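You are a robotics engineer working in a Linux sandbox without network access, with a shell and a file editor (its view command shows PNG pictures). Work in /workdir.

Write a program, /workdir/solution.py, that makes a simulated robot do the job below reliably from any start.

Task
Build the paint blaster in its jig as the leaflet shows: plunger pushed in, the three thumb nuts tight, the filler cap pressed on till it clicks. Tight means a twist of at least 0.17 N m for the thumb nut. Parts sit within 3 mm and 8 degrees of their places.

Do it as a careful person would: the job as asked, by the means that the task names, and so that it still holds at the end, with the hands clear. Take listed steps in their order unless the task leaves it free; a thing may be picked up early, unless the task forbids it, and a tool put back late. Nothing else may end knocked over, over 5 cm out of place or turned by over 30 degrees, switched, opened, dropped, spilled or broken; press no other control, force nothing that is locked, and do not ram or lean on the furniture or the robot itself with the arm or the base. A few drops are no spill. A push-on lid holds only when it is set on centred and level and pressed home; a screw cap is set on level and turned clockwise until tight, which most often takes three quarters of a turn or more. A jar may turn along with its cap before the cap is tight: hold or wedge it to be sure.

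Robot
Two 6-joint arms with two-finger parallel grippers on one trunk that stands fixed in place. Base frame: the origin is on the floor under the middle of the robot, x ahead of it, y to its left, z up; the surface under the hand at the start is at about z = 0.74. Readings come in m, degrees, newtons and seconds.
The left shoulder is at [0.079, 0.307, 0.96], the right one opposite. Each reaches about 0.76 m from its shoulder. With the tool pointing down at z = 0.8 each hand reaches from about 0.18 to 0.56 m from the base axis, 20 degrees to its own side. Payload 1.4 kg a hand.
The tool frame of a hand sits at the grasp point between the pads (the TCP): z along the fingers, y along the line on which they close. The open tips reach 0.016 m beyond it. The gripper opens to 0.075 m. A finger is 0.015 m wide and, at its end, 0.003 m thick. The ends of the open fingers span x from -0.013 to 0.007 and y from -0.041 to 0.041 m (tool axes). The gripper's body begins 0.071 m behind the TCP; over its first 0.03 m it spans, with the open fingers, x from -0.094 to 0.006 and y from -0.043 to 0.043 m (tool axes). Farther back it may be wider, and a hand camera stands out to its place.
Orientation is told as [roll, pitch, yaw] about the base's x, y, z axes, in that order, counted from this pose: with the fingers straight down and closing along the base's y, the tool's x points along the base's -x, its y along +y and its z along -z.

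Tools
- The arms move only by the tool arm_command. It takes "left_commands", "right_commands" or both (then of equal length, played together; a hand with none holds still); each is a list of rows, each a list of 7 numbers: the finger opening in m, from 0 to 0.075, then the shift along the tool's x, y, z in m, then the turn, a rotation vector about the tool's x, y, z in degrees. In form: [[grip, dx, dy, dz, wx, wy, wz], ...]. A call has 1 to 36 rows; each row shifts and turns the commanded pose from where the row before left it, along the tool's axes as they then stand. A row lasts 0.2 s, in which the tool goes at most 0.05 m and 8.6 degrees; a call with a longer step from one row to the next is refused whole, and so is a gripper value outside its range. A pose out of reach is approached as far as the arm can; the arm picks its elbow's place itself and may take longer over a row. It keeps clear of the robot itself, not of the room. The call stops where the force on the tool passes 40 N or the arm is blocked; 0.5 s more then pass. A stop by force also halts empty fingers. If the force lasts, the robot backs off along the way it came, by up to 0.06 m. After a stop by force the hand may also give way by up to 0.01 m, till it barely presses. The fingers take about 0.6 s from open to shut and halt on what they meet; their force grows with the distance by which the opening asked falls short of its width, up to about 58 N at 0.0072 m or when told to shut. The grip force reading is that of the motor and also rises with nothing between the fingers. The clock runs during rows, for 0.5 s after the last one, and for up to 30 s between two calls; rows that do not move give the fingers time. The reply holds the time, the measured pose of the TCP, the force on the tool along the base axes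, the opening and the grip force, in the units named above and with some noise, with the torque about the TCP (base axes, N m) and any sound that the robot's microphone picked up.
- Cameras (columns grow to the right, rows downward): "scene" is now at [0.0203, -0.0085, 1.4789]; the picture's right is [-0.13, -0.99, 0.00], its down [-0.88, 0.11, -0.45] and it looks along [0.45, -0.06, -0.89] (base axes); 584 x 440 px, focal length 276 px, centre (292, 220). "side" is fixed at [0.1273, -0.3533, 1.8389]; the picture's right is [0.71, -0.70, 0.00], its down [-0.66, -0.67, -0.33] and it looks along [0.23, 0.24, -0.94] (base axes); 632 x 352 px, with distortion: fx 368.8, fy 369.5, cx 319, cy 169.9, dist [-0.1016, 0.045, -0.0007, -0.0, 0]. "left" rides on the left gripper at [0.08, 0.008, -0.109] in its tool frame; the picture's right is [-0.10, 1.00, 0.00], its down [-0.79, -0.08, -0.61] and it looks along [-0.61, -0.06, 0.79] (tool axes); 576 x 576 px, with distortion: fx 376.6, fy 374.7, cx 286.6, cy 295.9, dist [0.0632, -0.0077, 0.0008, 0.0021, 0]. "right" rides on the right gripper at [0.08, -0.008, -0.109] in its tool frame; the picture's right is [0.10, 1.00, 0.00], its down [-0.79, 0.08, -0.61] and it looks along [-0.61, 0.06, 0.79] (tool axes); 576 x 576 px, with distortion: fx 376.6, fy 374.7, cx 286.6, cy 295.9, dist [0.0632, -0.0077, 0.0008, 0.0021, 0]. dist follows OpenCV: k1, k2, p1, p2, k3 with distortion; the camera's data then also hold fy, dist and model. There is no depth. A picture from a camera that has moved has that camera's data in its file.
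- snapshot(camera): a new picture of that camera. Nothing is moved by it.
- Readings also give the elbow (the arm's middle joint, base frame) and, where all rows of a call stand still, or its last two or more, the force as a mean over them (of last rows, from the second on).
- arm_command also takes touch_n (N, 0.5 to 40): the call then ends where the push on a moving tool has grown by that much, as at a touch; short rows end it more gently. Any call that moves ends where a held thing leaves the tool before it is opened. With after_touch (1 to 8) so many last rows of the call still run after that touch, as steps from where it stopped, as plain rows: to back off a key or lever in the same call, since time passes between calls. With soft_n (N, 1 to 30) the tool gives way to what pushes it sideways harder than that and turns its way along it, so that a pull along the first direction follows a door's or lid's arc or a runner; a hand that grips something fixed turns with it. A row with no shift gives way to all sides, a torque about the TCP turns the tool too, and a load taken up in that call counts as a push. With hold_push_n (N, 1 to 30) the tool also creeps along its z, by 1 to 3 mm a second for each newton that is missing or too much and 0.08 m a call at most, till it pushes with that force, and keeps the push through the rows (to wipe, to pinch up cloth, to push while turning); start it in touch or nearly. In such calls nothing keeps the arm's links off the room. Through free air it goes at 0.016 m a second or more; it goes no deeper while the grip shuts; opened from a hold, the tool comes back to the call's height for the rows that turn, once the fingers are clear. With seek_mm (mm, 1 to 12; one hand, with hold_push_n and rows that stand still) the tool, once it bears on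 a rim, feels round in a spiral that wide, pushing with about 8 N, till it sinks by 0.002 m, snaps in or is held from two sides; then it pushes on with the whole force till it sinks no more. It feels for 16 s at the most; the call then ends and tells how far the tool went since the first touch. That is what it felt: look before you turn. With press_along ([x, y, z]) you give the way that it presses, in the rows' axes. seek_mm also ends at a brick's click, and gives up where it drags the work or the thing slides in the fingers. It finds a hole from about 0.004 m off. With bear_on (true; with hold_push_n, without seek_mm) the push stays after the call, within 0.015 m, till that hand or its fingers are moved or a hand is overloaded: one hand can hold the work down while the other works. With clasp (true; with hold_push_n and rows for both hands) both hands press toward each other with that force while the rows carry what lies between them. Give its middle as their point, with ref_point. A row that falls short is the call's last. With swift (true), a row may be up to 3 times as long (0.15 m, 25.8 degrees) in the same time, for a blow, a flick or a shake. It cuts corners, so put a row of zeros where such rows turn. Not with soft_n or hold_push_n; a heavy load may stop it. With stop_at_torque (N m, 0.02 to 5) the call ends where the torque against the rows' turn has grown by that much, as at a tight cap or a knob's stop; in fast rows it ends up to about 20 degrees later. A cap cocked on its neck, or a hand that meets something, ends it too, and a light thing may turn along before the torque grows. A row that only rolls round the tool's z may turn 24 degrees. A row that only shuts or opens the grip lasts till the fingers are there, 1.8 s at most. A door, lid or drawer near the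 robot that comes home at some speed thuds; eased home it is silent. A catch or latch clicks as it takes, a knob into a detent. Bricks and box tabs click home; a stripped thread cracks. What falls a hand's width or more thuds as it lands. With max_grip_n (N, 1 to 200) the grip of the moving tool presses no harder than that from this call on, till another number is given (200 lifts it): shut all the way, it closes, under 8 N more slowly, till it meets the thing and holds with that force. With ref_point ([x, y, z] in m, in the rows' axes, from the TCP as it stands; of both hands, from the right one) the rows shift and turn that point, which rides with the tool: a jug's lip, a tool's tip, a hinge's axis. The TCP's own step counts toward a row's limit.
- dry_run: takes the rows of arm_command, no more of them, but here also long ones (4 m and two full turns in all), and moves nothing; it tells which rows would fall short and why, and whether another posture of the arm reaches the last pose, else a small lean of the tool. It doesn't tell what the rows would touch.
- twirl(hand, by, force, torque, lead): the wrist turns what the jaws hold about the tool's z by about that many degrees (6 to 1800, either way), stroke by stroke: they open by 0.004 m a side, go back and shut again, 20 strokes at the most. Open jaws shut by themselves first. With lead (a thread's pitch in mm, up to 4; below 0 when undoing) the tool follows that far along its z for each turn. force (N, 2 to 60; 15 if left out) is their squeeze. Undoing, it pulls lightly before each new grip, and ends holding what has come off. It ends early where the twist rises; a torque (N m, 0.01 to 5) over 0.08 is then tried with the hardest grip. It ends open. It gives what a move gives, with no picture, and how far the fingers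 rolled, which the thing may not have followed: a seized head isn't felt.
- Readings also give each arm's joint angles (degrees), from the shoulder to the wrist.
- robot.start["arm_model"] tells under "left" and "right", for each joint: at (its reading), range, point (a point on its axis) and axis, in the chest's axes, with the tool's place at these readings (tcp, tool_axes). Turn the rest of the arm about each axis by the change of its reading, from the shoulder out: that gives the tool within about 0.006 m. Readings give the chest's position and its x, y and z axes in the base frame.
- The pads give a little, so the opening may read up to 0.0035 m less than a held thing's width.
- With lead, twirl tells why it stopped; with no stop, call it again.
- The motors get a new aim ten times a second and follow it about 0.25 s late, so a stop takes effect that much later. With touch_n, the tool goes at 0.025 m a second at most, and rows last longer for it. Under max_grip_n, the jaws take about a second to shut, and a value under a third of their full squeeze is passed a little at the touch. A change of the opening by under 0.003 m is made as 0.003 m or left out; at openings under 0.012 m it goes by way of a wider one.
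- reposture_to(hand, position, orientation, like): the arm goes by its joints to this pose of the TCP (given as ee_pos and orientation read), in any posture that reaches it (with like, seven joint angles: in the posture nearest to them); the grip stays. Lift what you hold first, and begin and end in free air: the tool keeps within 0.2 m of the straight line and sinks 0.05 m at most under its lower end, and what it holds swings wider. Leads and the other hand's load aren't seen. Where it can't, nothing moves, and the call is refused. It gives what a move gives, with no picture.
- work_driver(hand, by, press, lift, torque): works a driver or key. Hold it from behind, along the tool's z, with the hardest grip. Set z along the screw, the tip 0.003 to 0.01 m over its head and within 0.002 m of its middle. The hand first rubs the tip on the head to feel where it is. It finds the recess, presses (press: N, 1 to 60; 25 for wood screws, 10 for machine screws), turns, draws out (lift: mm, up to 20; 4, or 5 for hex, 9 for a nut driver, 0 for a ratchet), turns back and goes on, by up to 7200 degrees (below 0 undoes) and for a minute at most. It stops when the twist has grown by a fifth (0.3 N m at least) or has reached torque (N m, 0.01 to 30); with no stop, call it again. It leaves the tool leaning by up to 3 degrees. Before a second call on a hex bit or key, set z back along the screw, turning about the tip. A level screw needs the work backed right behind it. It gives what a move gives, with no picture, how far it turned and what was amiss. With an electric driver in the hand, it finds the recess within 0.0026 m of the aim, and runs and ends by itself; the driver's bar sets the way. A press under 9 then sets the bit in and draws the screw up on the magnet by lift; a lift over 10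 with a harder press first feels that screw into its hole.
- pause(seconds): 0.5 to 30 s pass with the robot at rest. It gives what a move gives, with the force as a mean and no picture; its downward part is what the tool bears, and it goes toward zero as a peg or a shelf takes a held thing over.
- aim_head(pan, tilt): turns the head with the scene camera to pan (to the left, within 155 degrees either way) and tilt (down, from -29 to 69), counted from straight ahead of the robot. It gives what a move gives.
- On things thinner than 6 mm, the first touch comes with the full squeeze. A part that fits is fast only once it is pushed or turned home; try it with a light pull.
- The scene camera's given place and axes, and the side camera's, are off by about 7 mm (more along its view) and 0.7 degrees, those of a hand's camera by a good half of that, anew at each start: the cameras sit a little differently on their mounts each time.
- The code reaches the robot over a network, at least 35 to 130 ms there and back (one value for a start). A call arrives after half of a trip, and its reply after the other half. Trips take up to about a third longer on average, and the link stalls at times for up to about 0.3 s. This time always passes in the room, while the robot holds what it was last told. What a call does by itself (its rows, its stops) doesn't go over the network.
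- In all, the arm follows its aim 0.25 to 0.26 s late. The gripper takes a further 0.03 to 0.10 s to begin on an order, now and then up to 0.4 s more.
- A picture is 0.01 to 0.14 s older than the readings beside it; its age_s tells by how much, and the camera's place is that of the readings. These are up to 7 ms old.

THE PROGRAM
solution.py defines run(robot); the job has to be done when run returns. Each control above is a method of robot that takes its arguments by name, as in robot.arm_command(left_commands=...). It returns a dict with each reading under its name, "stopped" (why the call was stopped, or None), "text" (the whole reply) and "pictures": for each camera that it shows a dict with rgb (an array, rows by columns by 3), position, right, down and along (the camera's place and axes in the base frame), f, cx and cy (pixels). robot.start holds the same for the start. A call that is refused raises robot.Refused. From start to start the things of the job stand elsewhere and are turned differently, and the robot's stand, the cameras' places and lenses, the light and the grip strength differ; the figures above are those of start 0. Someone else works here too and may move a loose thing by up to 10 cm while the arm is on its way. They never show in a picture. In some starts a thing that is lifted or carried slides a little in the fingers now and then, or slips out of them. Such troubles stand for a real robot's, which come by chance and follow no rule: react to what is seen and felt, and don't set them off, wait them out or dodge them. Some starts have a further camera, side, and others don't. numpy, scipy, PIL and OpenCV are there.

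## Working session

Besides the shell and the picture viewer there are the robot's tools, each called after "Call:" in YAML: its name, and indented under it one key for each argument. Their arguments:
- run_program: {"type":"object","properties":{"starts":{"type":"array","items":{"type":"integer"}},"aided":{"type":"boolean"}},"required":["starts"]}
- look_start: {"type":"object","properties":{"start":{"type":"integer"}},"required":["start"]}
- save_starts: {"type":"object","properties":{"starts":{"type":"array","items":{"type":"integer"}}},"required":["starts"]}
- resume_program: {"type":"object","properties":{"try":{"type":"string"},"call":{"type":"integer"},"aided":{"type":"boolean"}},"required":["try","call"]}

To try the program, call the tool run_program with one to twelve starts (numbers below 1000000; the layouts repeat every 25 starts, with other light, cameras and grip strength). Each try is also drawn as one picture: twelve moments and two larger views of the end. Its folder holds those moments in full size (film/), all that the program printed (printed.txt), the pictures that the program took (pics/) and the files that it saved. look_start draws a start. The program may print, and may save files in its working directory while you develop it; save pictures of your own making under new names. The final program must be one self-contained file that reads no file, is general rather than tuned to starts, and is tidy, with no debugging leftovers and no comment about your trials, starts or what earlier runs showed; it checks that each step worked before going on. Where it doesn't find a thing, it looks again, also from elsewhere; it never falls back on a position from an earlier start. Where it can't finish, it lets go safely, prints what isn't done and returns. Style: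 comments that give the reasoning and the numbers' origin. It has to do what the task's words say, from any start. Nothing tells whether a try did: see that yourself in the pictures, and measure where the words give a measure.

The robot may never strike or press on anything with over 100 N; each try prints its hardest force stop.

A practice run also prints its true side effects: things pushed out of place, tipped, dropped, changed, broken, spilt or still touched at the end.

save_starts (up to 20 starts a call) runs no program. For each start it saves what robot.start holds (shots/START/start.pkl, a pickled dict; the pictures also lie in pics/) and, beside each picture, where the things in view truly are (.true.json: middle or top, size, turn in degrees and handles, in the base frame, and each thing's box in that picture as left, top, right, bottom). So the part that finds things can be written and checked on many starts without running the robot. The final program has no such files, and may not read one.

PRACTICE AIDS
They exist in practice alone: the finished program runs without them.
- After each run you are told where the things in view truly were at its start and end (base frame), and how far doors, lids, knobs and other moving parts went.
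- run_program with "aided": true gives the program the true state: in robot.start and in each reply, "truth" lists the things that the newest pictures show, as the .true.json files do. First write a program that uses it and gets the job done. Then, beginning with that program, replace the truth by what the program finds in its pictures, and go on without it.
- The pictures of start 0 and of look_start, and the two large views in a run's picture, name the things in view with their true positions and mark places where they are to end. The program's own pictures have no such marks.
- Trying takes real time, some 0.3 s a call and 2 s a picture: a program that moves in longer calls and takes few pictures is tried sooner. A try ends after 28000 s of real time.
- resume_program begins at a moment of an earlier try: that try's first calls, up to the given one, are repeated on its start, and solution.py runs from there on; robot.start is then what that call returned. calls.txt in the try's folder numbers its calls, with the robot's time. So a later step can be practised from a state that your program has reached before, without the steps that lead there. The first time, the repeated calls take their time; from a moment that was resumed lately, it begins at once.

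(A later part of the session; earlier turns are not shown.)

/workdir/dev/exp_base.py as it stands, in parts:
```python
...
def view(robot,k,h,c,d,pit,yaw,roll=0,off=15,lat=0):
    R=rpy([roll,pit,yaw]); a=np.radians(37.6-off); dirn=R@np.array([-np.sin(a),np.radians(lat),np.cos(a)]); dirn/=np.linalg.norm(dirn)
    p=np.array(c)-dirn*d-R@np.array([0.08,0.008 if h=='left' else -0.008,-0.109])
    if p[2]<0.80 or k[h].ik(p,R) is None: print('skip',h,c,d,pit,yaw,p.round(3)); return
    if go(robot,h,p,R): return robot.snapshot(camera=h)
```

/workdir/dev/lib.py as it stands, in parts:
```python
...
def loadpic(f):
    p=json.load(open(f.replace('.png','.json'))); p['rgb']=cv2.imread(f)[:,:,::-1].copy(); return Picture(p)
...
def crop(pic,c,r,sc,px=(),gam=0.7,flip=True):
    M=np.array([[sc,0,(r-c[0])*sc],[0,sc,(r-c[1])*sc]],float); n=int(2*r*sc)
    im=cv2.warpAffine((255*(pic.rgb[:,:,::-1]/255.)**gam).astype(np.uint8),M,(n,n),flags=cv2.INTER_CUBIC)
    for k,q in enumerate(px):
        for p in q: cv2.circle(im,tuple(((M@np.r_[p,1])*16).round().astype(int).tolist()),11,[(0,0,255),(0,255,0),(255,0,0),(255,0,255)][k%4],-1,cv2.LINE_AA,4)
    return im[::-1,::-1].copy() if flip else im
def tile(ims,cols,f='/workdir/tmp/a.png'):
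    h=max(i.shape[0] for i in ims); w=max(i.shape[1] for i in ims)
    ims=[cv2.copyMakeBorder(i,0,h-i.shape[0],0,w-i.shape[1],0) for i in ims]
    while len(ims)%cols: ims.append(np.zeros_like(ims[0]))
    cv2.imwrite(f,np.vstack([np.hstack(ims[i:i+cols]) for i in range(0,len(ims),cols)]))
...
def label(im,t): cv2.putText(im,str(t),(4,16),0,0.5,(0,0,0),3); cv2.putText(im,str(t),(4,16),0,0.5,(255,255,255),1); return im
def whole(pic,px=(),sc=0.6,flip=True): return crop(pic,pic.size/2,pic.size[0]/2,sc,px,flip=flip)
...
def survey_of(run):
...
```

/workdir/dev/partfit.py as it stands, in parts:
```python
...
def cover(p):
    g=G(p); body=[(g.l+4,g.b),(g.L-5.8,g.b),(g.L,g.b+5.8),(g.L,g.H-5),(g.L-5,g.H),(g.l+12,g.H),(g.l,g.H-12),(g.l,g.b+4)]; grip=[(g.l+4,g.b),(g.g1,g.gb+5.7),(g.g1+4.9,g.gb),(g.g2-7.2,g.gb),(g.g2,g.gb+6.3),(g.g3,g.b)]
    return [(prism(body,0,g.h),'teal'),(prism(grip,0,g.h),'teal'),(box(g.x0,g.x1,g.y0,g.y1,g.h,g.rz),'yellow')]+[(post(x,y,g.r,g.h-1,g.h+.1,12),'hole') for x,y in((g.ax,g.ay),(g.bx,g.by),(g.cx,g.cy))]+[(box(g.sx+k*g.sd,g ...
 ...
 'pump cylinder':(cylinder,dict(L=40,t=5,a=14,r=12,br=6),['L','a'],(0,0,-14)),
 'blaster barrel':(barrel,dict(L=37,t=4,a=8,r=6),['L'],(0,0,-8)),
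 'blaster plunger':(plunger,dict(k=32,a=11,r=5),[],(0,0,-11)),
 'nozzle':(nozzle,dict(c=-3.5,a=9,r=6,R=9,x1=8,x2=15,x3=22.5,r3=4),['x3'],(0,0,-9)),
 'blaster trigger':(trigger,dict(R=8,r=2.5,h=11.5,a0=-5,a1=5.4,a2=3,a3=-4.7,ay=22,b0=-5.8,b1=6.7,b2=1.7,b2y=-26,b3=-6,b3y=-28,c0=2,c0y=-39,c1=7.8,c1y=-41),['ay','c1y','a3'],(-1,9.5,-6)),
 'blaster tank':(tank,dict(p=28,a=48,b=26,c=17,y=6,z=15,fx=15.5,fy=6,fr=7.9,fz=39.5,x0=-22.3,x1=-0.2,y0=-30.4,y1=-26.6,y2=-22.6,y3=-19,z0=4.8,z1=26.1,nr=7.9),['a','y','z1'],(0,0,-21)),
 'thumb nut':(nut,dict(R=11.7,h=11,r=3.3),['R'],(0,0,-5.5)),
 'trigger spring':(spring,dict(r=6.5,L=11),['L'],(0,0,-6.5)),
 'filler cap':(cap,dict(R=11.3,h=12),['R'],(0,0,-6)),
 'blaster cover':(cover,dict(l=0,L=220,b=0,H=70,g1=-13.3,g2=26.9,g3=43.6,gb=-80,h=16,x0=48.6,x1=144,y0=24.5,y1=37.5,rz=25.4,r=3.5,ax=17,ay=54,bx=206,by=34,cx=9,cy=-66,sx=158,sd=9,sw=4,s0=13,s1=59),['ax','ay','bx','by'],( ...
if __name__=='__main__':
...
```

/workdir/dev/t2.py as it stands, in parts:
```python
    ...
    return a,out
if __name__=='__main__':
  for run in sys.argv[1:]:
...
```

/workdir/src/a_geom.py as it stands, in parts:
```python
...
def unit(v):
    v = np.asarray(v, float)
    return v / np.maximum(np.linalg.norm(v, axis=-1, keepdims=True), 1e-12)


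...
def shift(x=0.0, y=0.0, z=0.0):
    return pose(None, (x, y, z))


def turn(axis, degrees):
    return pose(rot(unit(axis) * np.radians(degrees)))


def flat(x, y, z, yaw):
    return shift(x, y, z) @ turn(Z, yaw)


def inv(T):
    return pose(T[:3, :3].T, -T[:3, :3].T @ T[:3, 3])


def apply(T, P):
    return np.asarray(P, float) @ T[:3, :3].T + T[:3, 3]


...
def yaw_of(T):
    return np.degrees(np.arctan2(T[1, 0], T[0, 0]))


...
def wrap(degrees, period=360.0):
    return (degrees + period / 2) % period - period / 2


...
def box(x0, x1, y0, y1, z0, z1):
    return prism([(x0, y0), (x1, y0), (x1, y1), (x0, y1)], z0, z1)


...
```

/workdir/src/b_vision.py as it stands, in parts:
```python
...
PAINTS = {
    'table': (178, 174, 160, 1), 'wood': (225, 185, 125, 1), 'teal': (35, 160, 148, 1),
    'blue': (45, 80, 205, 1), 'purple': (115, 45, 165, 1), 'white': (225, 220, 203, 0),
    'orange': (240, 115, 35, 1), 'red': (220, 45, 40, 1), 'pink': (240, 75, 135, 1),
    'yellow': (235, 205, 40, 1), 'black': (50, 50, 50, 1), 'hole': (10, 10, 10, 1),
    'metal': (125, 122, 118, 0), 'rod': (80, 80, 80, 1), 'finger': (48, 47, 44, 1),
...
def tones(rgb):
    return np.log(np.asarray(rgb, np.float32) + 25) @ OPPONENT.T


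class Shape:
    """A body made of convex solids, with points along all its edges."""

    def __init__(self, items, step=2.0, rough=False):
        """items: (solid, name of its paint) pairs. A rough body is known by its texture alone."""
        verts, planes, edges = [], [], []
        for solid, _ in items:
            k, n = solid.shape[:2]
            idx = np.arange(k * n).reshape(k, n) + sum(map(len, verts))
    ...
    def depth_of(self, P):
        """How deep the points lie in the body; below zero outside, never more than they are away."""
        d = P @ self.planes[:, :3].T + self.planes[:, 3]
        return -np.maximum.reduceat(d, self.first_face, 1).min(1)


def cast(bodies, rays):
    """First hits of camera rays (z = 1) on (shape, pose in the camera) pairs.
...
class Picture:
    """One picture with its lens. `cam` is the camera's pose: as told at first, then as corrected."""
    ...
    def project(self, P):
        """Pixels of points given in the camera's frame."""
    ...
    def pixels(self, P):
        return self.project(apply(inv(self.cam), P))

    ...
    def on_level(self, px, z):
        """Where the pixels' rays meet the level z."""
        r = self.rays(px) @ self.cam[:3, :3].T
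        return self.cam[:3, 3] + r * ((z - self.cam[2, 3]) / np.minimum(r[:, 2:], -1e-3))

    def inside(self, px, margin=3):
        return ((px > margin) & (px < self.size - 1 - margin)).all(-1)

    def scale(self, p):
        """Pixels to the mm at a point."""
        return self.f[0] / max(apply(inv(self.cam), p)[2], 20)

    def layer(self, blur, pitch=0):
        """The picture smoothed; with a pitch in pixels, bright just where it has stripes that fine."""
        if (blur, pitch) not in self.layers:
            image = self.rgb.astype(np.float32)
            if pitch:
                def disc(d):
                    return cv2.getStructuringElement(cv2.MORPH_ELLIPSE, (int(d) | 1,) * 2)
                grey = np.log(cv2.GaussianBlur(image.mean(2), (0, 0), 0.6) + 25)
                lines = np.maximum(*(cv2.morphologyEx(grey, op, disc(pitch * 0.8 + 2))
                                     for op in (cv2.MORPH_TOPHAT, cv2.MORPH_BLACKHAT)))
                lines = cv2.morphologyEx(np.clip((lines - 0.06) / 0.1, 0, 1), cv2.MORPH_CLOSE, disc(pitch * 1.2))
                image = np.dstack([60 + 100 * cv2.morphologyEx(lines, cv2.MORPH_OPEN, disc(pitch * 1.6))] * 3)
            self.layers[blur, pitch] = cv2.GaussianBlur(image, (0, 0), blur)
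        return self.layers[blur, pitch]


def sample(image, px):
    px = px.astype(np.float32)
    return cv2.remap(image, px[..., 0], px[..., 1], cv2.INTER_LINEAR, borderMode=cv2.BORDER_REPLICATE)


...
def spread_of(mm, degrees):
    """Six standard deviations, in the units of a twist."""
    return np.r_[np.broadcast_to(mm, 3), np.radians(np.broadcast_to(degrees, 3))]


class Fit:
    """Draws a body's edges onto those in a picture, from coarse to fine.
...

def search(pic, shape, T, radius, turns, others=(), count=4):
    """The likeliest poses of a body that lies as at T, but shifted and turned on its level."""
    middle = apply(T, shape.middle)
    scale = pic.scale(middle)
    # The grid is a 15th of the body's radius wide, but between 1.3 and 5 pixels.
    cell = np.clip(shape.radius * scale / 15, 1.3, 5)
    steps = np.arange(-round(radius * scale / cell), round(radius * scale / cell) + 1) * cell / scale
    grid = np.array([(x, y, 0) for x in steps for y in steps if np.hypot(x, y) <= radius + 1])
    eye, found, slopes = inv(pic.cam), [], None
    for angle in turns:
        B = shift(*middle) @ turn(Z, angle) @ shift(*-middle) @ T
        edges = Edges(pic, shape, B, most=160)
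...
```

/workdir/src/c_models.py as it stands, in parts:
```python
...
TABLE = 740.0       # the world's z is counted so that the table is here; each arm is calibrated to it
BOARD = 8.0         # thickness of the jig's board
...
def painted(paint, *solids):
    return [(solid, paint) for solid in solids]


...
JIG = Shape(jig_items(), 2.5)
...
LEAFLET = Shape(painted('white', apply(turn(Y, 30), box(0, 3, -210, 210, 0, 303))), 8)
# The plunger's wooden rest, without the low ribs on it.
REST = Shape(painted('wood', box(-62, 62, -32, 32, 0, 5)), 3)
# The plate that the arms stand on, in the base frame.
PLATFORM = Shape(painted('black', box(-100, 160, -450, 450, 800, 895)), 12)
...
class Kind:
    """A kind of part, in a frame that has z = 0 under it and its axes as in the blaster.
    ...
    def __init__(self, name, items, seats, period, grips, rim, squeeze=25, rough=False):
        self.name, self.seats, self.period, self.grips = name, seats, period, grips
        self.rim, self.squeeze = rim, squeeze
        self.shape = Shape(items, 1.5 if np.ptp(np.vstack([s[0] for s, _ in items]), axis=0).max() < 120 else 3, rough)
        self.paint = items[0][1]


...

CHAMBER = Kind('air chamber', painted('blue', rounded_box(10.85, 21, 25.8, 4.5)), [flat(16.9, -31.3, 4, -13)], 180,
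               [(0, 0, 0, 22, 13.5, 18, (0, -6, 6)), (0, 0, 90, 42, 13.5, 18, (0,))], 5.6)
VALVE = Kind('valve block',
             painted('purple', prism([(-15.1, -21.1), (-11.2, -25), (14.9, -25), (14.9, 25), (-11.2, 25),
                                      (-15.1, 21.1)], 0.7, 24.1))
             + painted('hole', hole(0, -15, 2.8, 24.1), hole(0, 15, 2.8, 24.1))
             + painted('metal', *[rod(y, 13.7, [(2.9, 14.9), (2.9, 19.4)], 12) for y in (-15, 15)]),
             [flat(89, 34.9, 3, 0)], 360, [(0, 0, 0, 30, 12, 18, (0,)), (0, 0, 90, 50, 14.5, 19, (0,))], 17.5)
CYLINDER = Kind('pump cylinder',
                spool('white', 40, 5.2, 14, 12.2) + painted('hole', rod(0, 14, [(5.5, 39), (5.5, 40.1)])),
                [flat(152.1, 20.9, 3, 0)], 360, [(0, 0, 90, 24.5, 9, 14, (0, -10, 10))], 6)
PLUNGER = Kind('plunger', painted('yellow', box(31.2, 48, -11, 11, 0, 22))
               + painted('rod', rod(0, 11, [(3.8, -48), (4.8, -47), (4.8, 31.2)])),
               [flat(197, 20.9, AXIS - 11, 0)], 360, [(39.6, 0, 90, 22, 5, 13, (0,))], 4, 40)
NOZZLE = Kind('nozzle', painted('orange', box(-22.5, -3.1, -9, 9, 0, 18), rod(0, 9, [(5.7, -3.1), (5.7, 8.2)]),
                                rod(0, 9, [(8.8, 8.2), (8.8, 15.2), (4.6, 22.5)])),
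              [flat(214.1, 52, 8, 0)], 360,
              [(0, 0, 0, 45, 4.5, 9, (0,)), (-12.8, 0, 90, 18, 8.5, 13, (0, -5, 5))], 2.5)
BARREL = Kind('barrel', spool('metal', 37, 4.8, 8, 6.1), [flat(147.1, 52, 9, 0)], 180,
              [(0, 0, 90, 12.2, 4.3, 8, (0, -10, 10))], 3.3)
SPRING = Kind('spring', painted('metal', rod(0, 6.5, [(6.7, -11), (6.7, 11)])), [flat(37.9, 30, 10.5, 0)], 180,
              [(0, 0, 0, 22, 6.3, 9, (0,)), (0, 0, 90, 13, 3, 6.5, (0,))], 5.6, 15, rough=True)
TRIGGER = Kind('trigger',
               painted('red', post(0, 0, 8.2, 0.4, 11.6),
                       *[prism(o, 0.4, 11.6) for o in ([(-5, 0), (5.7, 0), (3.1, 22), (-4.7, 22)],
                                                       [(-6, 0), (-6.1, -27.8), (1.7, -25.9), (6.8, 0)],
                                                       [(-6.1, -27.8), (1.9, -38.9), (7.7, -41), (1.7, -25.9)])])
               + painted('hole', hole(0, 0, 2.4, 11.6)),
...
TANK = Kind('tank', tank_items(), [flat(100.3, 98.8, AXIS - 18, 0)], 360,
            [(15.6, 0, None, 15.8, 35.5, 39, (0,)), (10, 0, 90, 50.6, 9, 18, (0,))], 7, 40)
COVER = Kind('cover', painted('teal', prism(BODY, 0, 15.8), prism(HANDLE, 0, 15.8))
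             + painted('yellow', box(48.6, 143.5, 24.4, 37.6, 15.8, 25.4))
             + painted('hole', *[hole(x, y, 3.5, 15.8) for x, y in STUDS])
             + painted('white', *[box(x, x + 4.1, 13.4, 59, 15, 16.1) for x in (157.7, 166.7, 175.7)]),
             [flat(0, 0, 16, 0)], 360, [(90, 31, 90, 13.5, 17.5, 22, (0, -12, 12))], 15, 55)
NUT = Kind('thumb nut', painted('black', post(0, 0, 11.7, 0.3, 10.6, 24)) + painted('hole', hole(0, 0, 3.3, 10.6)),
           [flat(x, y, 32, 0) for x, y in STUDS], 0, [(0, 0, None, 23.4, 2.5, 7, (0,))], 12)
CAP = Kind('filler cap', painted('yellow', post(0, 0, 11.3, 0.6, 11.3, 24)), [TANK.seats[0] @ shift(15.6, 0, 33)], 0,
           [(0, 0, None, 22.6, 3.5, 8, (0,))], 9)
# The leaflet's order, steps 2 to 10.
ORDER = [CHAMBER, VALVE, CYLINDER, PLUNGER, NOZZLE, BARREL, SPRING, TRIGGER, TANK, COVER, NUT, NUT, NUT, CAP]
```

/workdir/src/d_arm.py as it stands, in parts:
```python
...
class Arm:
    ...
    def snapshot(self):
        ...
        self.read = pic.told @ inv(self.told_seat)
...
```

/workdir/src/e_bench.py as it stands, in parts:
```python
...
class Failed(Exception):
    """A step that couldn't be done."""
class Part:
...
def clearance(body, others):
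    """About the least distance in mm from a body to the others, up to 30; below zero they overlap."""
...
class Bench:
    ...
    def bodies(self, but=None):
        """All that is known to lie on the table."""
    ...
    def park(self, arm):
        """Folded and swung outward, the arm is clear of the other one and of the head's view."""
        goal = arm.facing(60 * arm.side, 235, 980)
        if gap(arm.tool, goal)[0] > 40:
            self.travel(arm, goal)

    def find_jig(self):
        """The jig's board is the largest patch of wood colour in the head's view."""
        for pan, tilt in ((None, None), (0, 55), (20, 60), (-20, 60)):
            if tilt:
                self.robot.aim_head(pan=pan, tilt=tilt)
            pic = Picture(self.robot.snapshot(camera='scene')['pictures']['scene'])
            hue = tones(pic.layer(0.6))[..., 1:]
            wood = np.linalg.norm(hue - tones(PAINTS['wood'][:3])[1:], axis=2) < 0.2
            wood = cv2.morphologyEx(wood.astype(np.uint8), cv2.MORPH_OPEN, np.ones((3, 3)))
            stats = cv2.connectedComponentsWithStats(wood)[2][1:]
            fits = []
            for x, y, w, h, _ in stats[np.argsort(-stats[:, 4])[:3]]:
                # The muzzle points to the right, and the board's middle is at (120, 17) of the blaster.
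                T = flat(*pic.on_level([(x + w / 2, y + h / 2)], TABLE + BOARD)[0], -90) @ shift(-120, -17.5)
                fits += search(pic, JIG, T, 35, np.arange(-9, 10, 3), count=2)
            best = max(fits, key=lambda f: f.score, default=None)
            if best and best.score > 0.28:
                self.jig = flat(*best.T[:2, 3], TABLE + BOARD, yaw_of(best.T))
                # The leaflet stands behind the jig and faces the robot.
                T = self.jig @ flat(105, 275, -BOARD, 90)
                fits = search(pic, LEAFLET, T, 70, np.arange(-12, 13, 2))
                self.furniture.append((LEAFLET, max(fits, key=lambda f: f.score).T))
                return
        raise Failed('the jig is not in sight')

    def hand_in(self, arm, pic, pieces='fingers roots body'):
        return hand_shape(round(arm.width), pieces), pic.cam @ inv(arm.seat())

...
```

View /workdir/tmp/a.png

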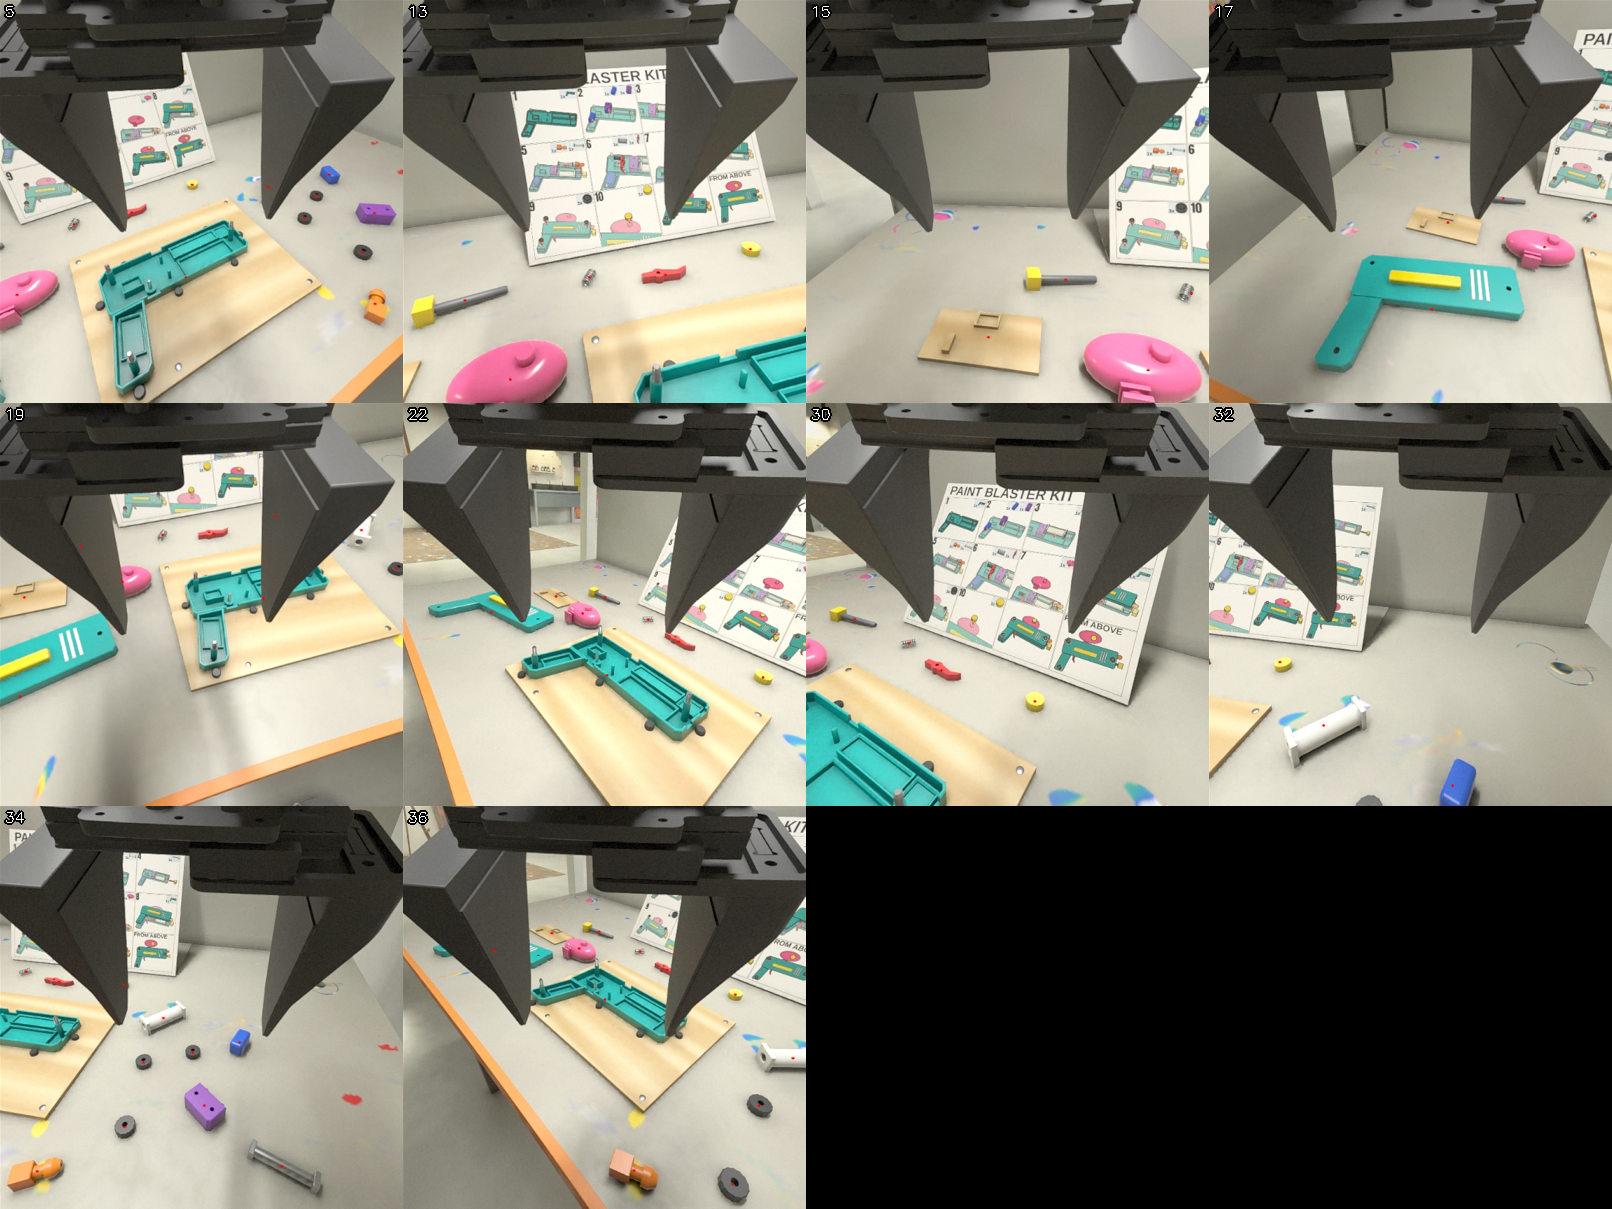

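```bash
cd /workdir/dev; cat > t3.py <<'EOF'
from lib import *
ims=[]
for run in ('013_start37','013_start34'):
    b,pics,t=survey_of(run); pic=loadpic(sorted(glob.glob(f'../runs/{run}/pics/*scene.png'))[1])
    xs=np.arange(-700,900,2.); ys=np.arange(560,-320,-2.); G=np.stack(np.broadcast_arrays(xs[None],ys[:,None],-8),-1)
    im=sample(pic.rgb,pic.pixels(apply(b.jig,G)))[:,:,::-1].copy()
    for x in range(-600,900,100): cv2.line(im,((x+700)//2,0),((x+700)//2,8),(0,0,255)); cv2.putText(im,str(x),((x+700)//2-12,20),0,.35,(0,0,255))
    for y in range(-300,560,100): cv2.line(im,(0,(560-y)//2),(8,(560-y)//2),(0,0,255)); cv2.putText(im,str(y),(10,(560-y)//2+4),0,.35,(0,0,255))
    ims.append(im)
b,pics,t=survey_of('013_start27'); c=[x[1] for x in t if x[0]=='blaster plunger'][0]
cr=[crop(p,p.pixels(c),70,2.8) for p in pics if p.inside(p.pixels(c),10) and p.scale(c)>0.8]
f=glob.glob('../shots/12/pics/*side.png')+glob.glob('../shots/3/pics/*side.png')+glob.glob('../shots/22/pics/*side.png')
tile(ims+[np.hstack((cr+cr)[:2])]+[cv2.imread(x) for x in f[:1]],2)
EOF
python t3.py
```

```text
(no output)
```

View /workdir/tmp/a.png

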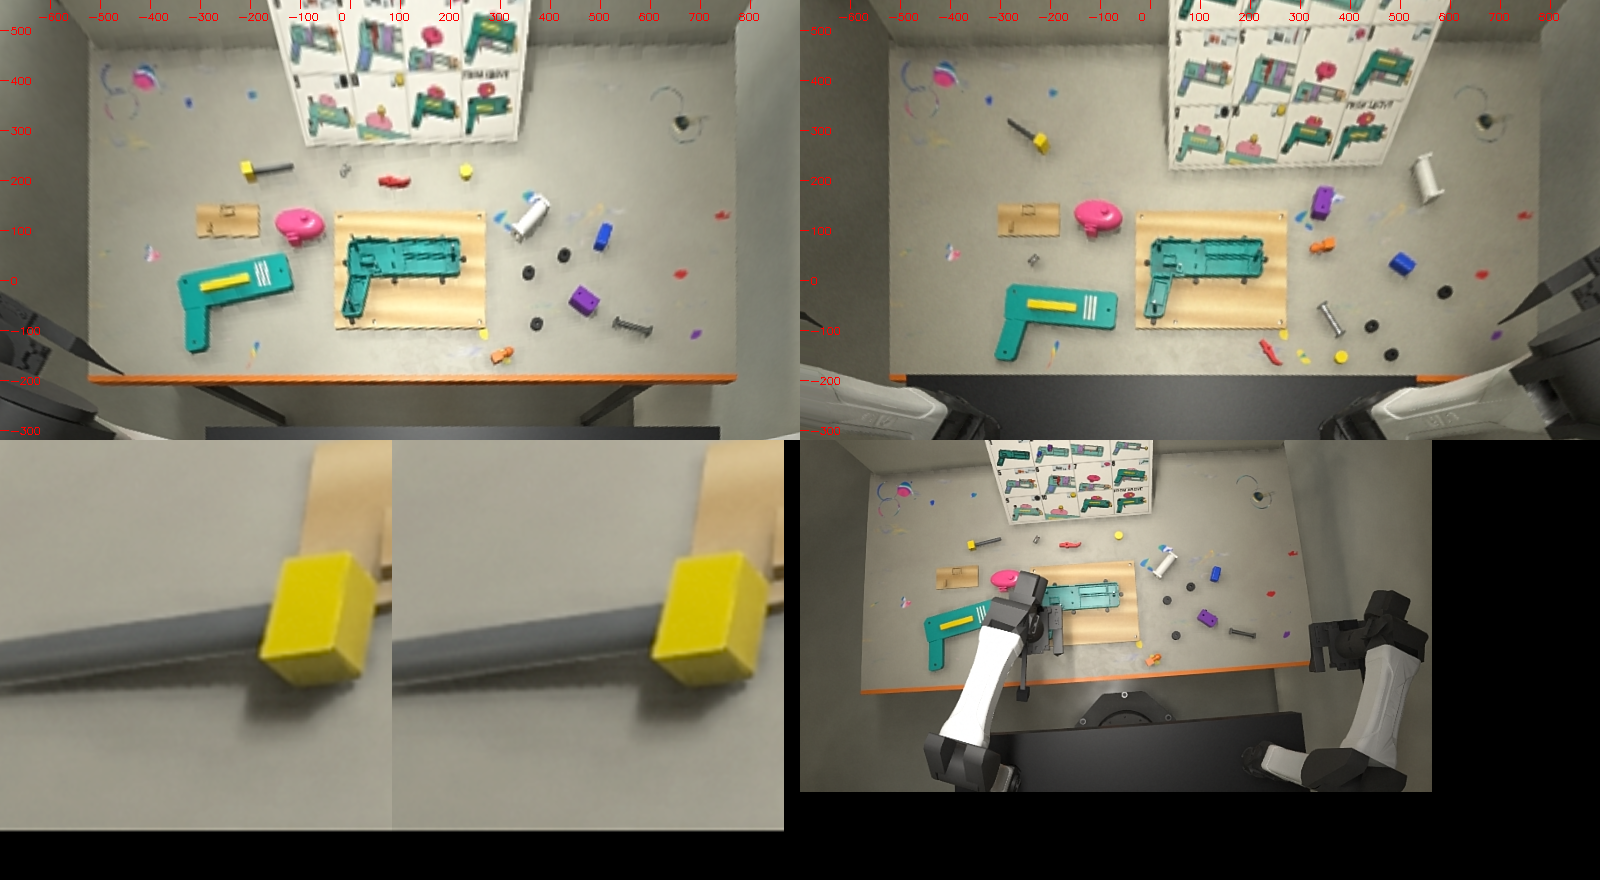

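```bash
cd /workdir; python - <<'EOF'
p='/workdir/src/b_vision.py'; s=open(p).read()
s=s.replace('''def search(pic, shape, T, radius, turns, others=(), count=4):
    """The likeliest poses of a body that lies as at T, but shifted and turned on its level."""
    middle = apply(T, shape.middle)
''','''def search(pic, shape, T, radius, turns, others=(), count=4, pivot=None):
    """The likeliest poses of a body that lies as at T, but shifted and turned on its level."""
    middle = apply(T, shape.middle if pivot is None else pivot)
''')
s=s.replace('''    def layer(self, blur, pitch=0):''','''    def covered(self, bodies):
        """A mask of the pixels that the bodies cover."""
        mask = np.zeros(self.size[::-1], np.uint8)
        for shape, T in bodies:
            for V in np.split(apply(inv(self.cam) @ T, shape.verts), shape.first_vert[1:]):
                if V[:, 2].max() > 20:
                    cv2.fillConvexPoly(mask, cv2.convexHull(np.clip(self.project(V), -9000, 9000).astype(np.int32)), 1)
        return mask

    def layer(self, blur, pitch=0):''')
s=s.replace('''                def disc(d):
                    return cv2.getStructuringElement(cv2.MORPH_ELLIPSE, (int(d) | 1,) * 2)
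''','')
s=s.replace('''class Shape:''','''def disc(d):
    return cv2.getStructuringElement(cv2.MORPH_ELLIPSE, (int(d) | 1,) * 2)


class Shape:''',1)
s+='''

def patches(mask):
    """The pixels of each connected patch of a mask, the largest first."""
    count, labels, stats, _ = cv2.connectedComponentsWithStats(mask.astype(np.uint8))
    return [np.argwhere(labels == k)[:, ::-1] for k in 1 + np.argsort(-stats[1:count, 4]) if stats[k, 4] >= 12]


def hued(pic, paint, table):
    """A mask of the pixels in that paint. The hue is counted from the table's, which undoes a colour cast."""
    hue = tones(pic.layer(0.6))[..., 1:]
    hue = hue - np.median(hue[table], axis=0)
    like = (tones(PAINTS[paint][:3]) - tones(PAINTS['table'][:3]))[1:]
    along = hue @ like / (like @ like)
    # The nearest two paints, yellow and orange, are 21 degrees of hue apart.
    same = (along > 0.45) & (along < 1.9) & (hue @ unit(like) > np.cos(np.radians(19)) * np.linalg.norm(hue, axis=2))
    return cv2.morphologyEx(same.astype(np.uint8), cv2.MORPH_OPEN, disc(3)) > 0
'''
open(p,'w').write(s)
p='/workdir/src/e_bench.py'; s=open(p).read()
a=s.index('    def find_jig('); b=s.index('    def hand_in(')
s=s[:a]+'''    def find_jig(self):
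        """The shell is one of the large teal patches in the head's view."""
        for pan, tilt in ((None, None), (0, 55), (20, 60), (-20, 60)):
            if tilt:
                self.robot.aim_head(pan=pan, tilt=tilt)
            pic = Picture(self.robot.snapshot(camera='scene')['pictures']['scene'])
            fits = []
            for px in patches(hued(pic, 'teal', np.ones(pic.size[::-1], bool)))[:4]:
                # The muzzle points to the right, and the shell's middle of area is at (93, 20).
                T = flat(*pic.on_level(px.mean(0), TABLE + BOARD + 8)[0, :2], TABLE + BOARD, -90) @ shift(-93, -20)
                fits += search(pic, JIG, T, 45, np.arange(-15, 16, 3), count=2)
            best = max(fits, key=lambda f: f.score, default=None)
            if best and best.score > 0.28:
                self.jig = flat(*best.T[:2, 3], TABLE + BOARD, yaw_of(best.T))
                # The leaflet stands somewhere behind the jig and faces the robot.
                fits = search(pic, LEAFLET, self.jig @ flat(105, 275, -BOARD, 90), 240, np.arange(-30, 31, 2), count=6)
                self.furniture.append((LEAFLET, max(fits, key=lambda f: f.score).T))
                return
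        raise Failed('the jig is not in sight')

'''+s[b:]
s=s.replace("60 * arm.side","45 * arm.side")
open(p,'w').write(s)
EOF
cat > src/f_find.py <<'EOF'
# ---------------------------------------------------------------------------------------------
# Finding the loose parts. Patches in the picture only suggest them: the table bears splashes of
# the same paints, so the outline has to fit as well, and in every picture that shows the place.
# ---------------------------------------------------------------------------------------------
def bare_table(bench, pic):
    """A mask of the pixels that show the table top, or something loose on it."""
    px = np.stack(np.meshgrid(*[np.arange(0, n, 4) for n in pic.size]), -1)
    P = apply(inv(bench.jig), pic.on_level(px, TABLE)).reshape(px.shape[:2] + (3,))
    near = ((P[..., :2] > TOP[0] - 25) & (P[..., :2] < TOP[1])).all(-1)
    near &= np.linalg.norm(apply(inv(pic.cam) @ bench.jig, P), axis=-1) < pic.f[0] / 0.62
    near = cv2.resize(near.astype(np.uint8), tuple(pic.size.tolist()), interpolation=cv2.INTER_NEAREST)
    known = [pic.hand, (JIG, bench.jig), *bench.furniture] + [p.body for p in bench.parts if p.seated]
    return (near > 0) & (cv2.dilate(pic.covered(known), disc(9)) == 0)


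def suggestions(bench, pic, kinds):
    """(kind, where the middle of its painted portion may be) for each patch of a fitting hue and size."""
    table = bare_table(bench, pic)
    if table.sum() < 2000:
        return
    # Grey parts show by their sharp edges alone; shadows are softer than 3.5% a pixel.
    tone = tones(pic.layer(0.9))
    sharp = np.hypot(*np.gradient(tone[..., 0])) > 0.035
    gaudy = np.linalg.norm(tone[..., 1:] - np.median(tone[table][:, 1:], axis=0), axis=2) > 0.25
    sharp &= table & (cv2.dilate(gaudy.astype(np.uint8), disc(7)) == 0)
    grey = patches(cv2.morphologyEx(cv2.morphologyEx(sharp.astype(np.uint8), cv2.MORPH_CLOSE, disc(11)),
                                    cv2.MORPH_OPEN, disc(5)))
    for kind in kinds:
        for px in grey if kind.paint in ('white', 'metal', 'black') else patches(hued(pic, kind.paint, table) & table):
            z = TABLE + kind.patch[2]
            (x, y), sides, _ = cv2.minAreaRect(pic.on_level(px, z)[:, :2].astype(np.float32))
            if 0.6 * kind.size[0] < max(sides) < 1.35 * np.linalg.norm(kind.size) + 14 and min(sides) > 0.4 * kind.size[1]:
                yield kind, np.array([x, y, z]), pic.scale((x, y, z))


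def lying(kind, T):
    """The pose T with the part settled on the table. Only the plunger may lie aslant."""
    return T if kind is PLUNGER else flat(*T[:2, 3], TABLE, yaw_of(T))


def lying_spread(kind):
    """How far a loose part may be off in a picture: the camera's height is known to about 2 mm."""
    return spread_of((6, 6, 2), (12, 4, 8) if kind is PLUNGER else (0.7, 0.7, 8))


def refit(bench, pic, part, reach=7.0):
    """The part fitted anew within `reach` mm of where it is believed to be."""
    others = [pic.hand] + bench.bodies(but=part)
    return Fit(pic, part.kind.shape, part.T, lying_spread(part.kind), reach * pic.scale(part.middle), others,
               part.T @ shift(*part.kind.shape.middle), most=300)


def seek_out(bench, pic, kind, p):
    """The best fit of that kind of part with its painted portion near p."""
    # The plunger's rod slopes down to the table by 4.5 degrees.
    T = shift(*p) @ turn(Y, -4.5 * (kind is PLUNGER)) @ shift(*-kind.patch)
    turns = np.arange(0, kind.period or 1, 4 if kind is COVER else 7.5)
    fits = search(pic, kind.shape, T, 7 + 0.12 * kind.size[0], turns, [pic.hand, (JIG, bench.jig)], 4, kind.patch)
    return max(fits, key=lambda f: f.score, default=None)


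def overlap(a, b):
    return (REST not in (a.kind, b.kind) or a.kind is b.kind) and clearance(a.body, [b.body]) < -2


def find_parts(bench, pics, wanted):
    """Adds to the bench's parts the best-founded ones of the wanted kinds, as many as are listed."""
    tried, found = [], []
    hints = [(scale, pic, kind, p) for pic in pics for kind, p, scale in suggestions(bench, pic, dict.fromkeys(wanted))]
    for _, pic, kind, p in sorted(hints, key=lambda h: -h[0]):
        known = any(f.kind.paint == kind.paint and f.score > 0.5 and f.kind.shape.depth_of(apply(inv(f.T), [p]))[0] > -6
                    for f in found + bench.parts)
        if known or sum(k is kind and np.linalg.norm(p - q) < 12 for k, q in tried) >= 3:
            continue
        tried.append((kind, p))
        fit = seek_out(bench, pic, kind, p)
        if fit is None or fit.score < 0.3 or fit.clear < 0.6:
            continue
        part = Part(kind, lying(kind, fit.T))
        views = [q for q in pics if q.inside(q.pixels(part.middle)) and 0.6 < q.scale(part.middle) < 6]
        fits = [refit(bench, q, part, 5) for q in sorted(views, key=lambda q: -q.scale(part.middle))[:5]]
        fits = [f for f in fits if f.clear > 0.7]
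        if fits:
            # Near views count most. A little weight on zero favours what is seen more than once.
            weights = np.array([f.length for f in fits])
            part.score = weights @ [f.score for f in fits] / (weights.sum() + 0.1 * weights.max())
            found.append(part)
    wanted = list(wanted)
    for part in sorted(found, key=lambda f: -f.score):
        if part.score > 0.25 and part.kind in wanted and not any(overlap(part, p) for p in bench.parts):
            bench.parts.append(part)
            wanted.remove(part.kind)
    bench.rivals = found
    return wanted
EOF
python - <<'EOF'
p='/workdir/src/c_models.py'; s=open(p).read()
s=s.replace('''# The plunger's wooden rest, without the low ribs on it.
REST = Shape(painted('wood', box(-62, 62, -32, 32, 0, 5)), 3)
''','''# The corners of the table top; the jig is screwed to it.
TOP = np.array([(-520, -190), (775, 460)])
''')
s=s.replace('''        self.paint = items[0][1]
''','''        # The portion in the first paint is what shows as a patch: its middle, and its size, long side first.
        self.paint = items[0][1]
        V = np.vstack([s.reshape(-1, 3) for s, paint in items if paint == self.paint])
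        self.patch, self.size = (V.min(0) + V.max(0)) / 2, np.r_[np.sort(np.ptp(V, axis=0)[:2])[::-1], np.ptp(V[:, 2])]
''')
s=s.replace('''# The leaflet's order''','''# A wooden rest for the plunger, which has to stay where it is.
REST = Kind('plunger rest', painted('wood', box(-62, 62, -32, 32, 0, 5)), [], 180, [], 0)
# The leaflet's order''')
open(p,'w').write(s)
EOF
cat > dev/t4.py <<'EOF'
from lib import *
NAMES={'pump cylinder':CYLINDER,'blaster plunger':PLUNGER,'valve block':VALVE,'blaster barrel':BARREL,'nozzle':NOZZLE,'blaster trigger':TRIGGER,'trigger spring':SPRING,'air chamber':CHAMBER,'blaster tank':TANK,'blaster cover':COVER,'filler cap':CAP,'thumb nut':NUT,'plunger rest':REST}
def report(b,t):
    out=[]
    for p in b.parts:
        c=[(np.linalg.norm(x[1][:2]-p.middle[:2]),wrap(yaw_of(p.T)-x[2],p.kind.period or 1e-3)) for x in t if NAMES.get(x[0]) is p.kind]
        d,a=min(c) if c else (-1,0)
        riv=max([r.score for r in b.rivals if r not in b.parts and ((r.kind is p.kind and all(np.linalg.norm(r.middle-q.middle)>10 for q in b.parts if q.kind is p.kind)) or (r.kind is not p.kind and overlap(r,p)))],default=0)
        out.append(f"{p.kind.name.split()[-1][:4]} {p.score:.2f}"+(f"/{riv:.2f}" if riv>.25 else '')+(f" !{d:.0f}mm{a:.0f}d" if d>6 or d<0 or abs(a)>5 else ''))
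    return ' | '.join(out)
if __name__=='__main__':
  for run in sys.argv[1:]:
    b,pics,t=survey_of(run); t0=time.time()
    miss=find_parts(b,pics,ORDER+[REST])
    print(run,round(time.time()-t0),'s',len(b.rivals),'MISS',[k.name for k in miss],report(b,t))
EOF
cd dev; python t4.py 013_start27 013_start30 013_start34 013_start37 013_start39 013_start41 013_start44
```

```text
013_start27 22 s 33 MISS ['cover'] cham 0.80 | nut 0.78/0.32 | nut 0.77/0.32 | nut 0.75/0.32 | cap 0.74/0.27 | cyli 0.69/0.42 | trig 0.68 | nozz 0.67/0.27 | rest 0.65 !-1mm0d | plun 0.60/0.42 !7mm1d | bloc 0.58 | tank 0.57/0.34 | barr 0.56/0.42 | spri 0.37/0.28
013_start30 19 s 25 MISS ['valve block', 'pump cylinder', 'tank', 'cover', 'thumb nut'] nut 0.83/0.33 | nut 0.81/0.33 | cham 0.79 | rest 0.74 | trig 0.73 | cap 0.73/0.39 | nozz 0.67/0.39 | plun 0.66/0.50 | barr 0.64/0.50 | spri 0.58/0.33
013_start34 18 s 33 MISS [] cap 0.79/0.41 | cham 0.79 | trig 0.77 | nut 0.75/0.36 | nut 0.75/0.36 | rest 0.73 | nut 0.70/0.36 | nozz 0.68/0.41 | cyli 0.67/0.46 | barr 0.66/0.46 | cove 0.64 | tank 0.59 | bloc 0.58 | plun 0.53 | spri 0.51/0.36
013_start37 35 s 51 MISS [] nut 0.81/0.31 | nut 0.80/0.31 | nut 0.79/0.31 | cham 0.74/0.34 | cap 0.74/0.36 | trig 0.71 | barr 0.70/0.50 | cyli 0.68/0.46 !5mm-179d | rest 0.67 !6mm-0d | bloc 0.66 | cove 0.62 | nozz 0.61/0.36 | tank 0.58/0.33 | plun 0.45/0.50 | spri 0.41/0.33 !3mm19d
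013_start39 30 s 42 MISS [] nut 0.82/0.28 | nut 0.79/0.28 | nut 0.74/0.28 | rest 0.71 !-1mm0d | cyli 0.70/0.40 | trig 0.70 | cham 0.68 | barr 0.67/0.50 | plun 0.61/0.50 | tank 0.61/0.32 | nozz 0.61/0.45 | bloc 0.56/0.29 | cove 0.53/0.39 | spri 0.37/0.29 | cap 0.28/0.45 !288mm0d
013_start41 24 s 29 MISS ['trigger'] cham 0.82 | nut 0.80/0.27 | nut 0.80/0.27 | nut 0.80/0.27 | cap 0.73/0.41 | bloc 0.69 | cyli 0.69/0.42 | barr 0.67/0.42 | nozz 0.67/0.41 | cove 0.59 | rest 0.57 !-1mm0d | tank 0.57/0.28 | spri 0.55 !6mm13d | plun 0.52/0.36 !8mm2d
013_start44 28 s 50 MISS [] nut 0.79/0.30 | nut 0.78/0.30 | nut 0.76/0.30 | cyli 0.73/0.39 | trig 0.72 | cap 0.72/0.27 | cham 0.71 | nozz 0.65 | rest 0.62 | bloc 0.61/0.31 | plun 0.59/0.48 | tank 0.56/0.34 !7mm-1d | cove 0.53 !8mm-0d | spri 0.50/0.38 | barr 0.42/0.48 !522mm76d
```

```bash
cd /workdir/dev; cat > t3.py <<'EOF'
from t4 import *
ims=[]
for run,name in (('013_start30','valve block'),('013_start30','blaster tank'),('013_start30','blaster cover'),('013_start27','blaster cover'),('013_start41','blaster trigger'),('013_start39','filler cap'),('013_start44','blaster barrel')):
    b,pics,t=survey_of(run); c=[x[1] for x in t if x[0]==name][0]
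    V=sorted([p for p in pics if p.inside(p.pixels(c),3) and p.scale(c)<6 and not p.covered([p.hand])[tuple(p.pixels(c).astype(int)[::-1])]],key=lambda p:-p.scale(c))
    print(run,name,[(p.call,round(float(p.scale(c)),2)) for p in V])
    for p in V[:2]:
        S=[q for k,q,_ in suggestions(b,p,[NAMES[name]])]; m=bare_table(b,p); p.rgb=np.where(m[...,None],p.rgb,p.rgb//2+np.uint8((0,0,60)))
        ims.append(label(whole(p,[p.pixels(np.array(S).reshape(-1,3)+d) for d in ((0,0,0),(0,0,1),(0,1,0))],0.55),f'{run[4:]} {name} {p.call}'))
tile(ims,5)
EOF
python t3.py
```

```text
013_start30 valve block [(32, 1.37), (34, 0.87)]
013_start30 blaster tank [(17, 0.99)]
013_start30 blaster cover [(22, 0.77)]
013_start27 blaster cover [(17, 1.18), (22, 0.78), (24, 0.7)]
013_start41 blaster trigger [(34, 1.2), (5, 0.68)]
013_start39 filler cap [(34, 1.11), (5, 0.7), (9, 0.63)]
013_start44 blaster barrel [(34, 1.27)]
```

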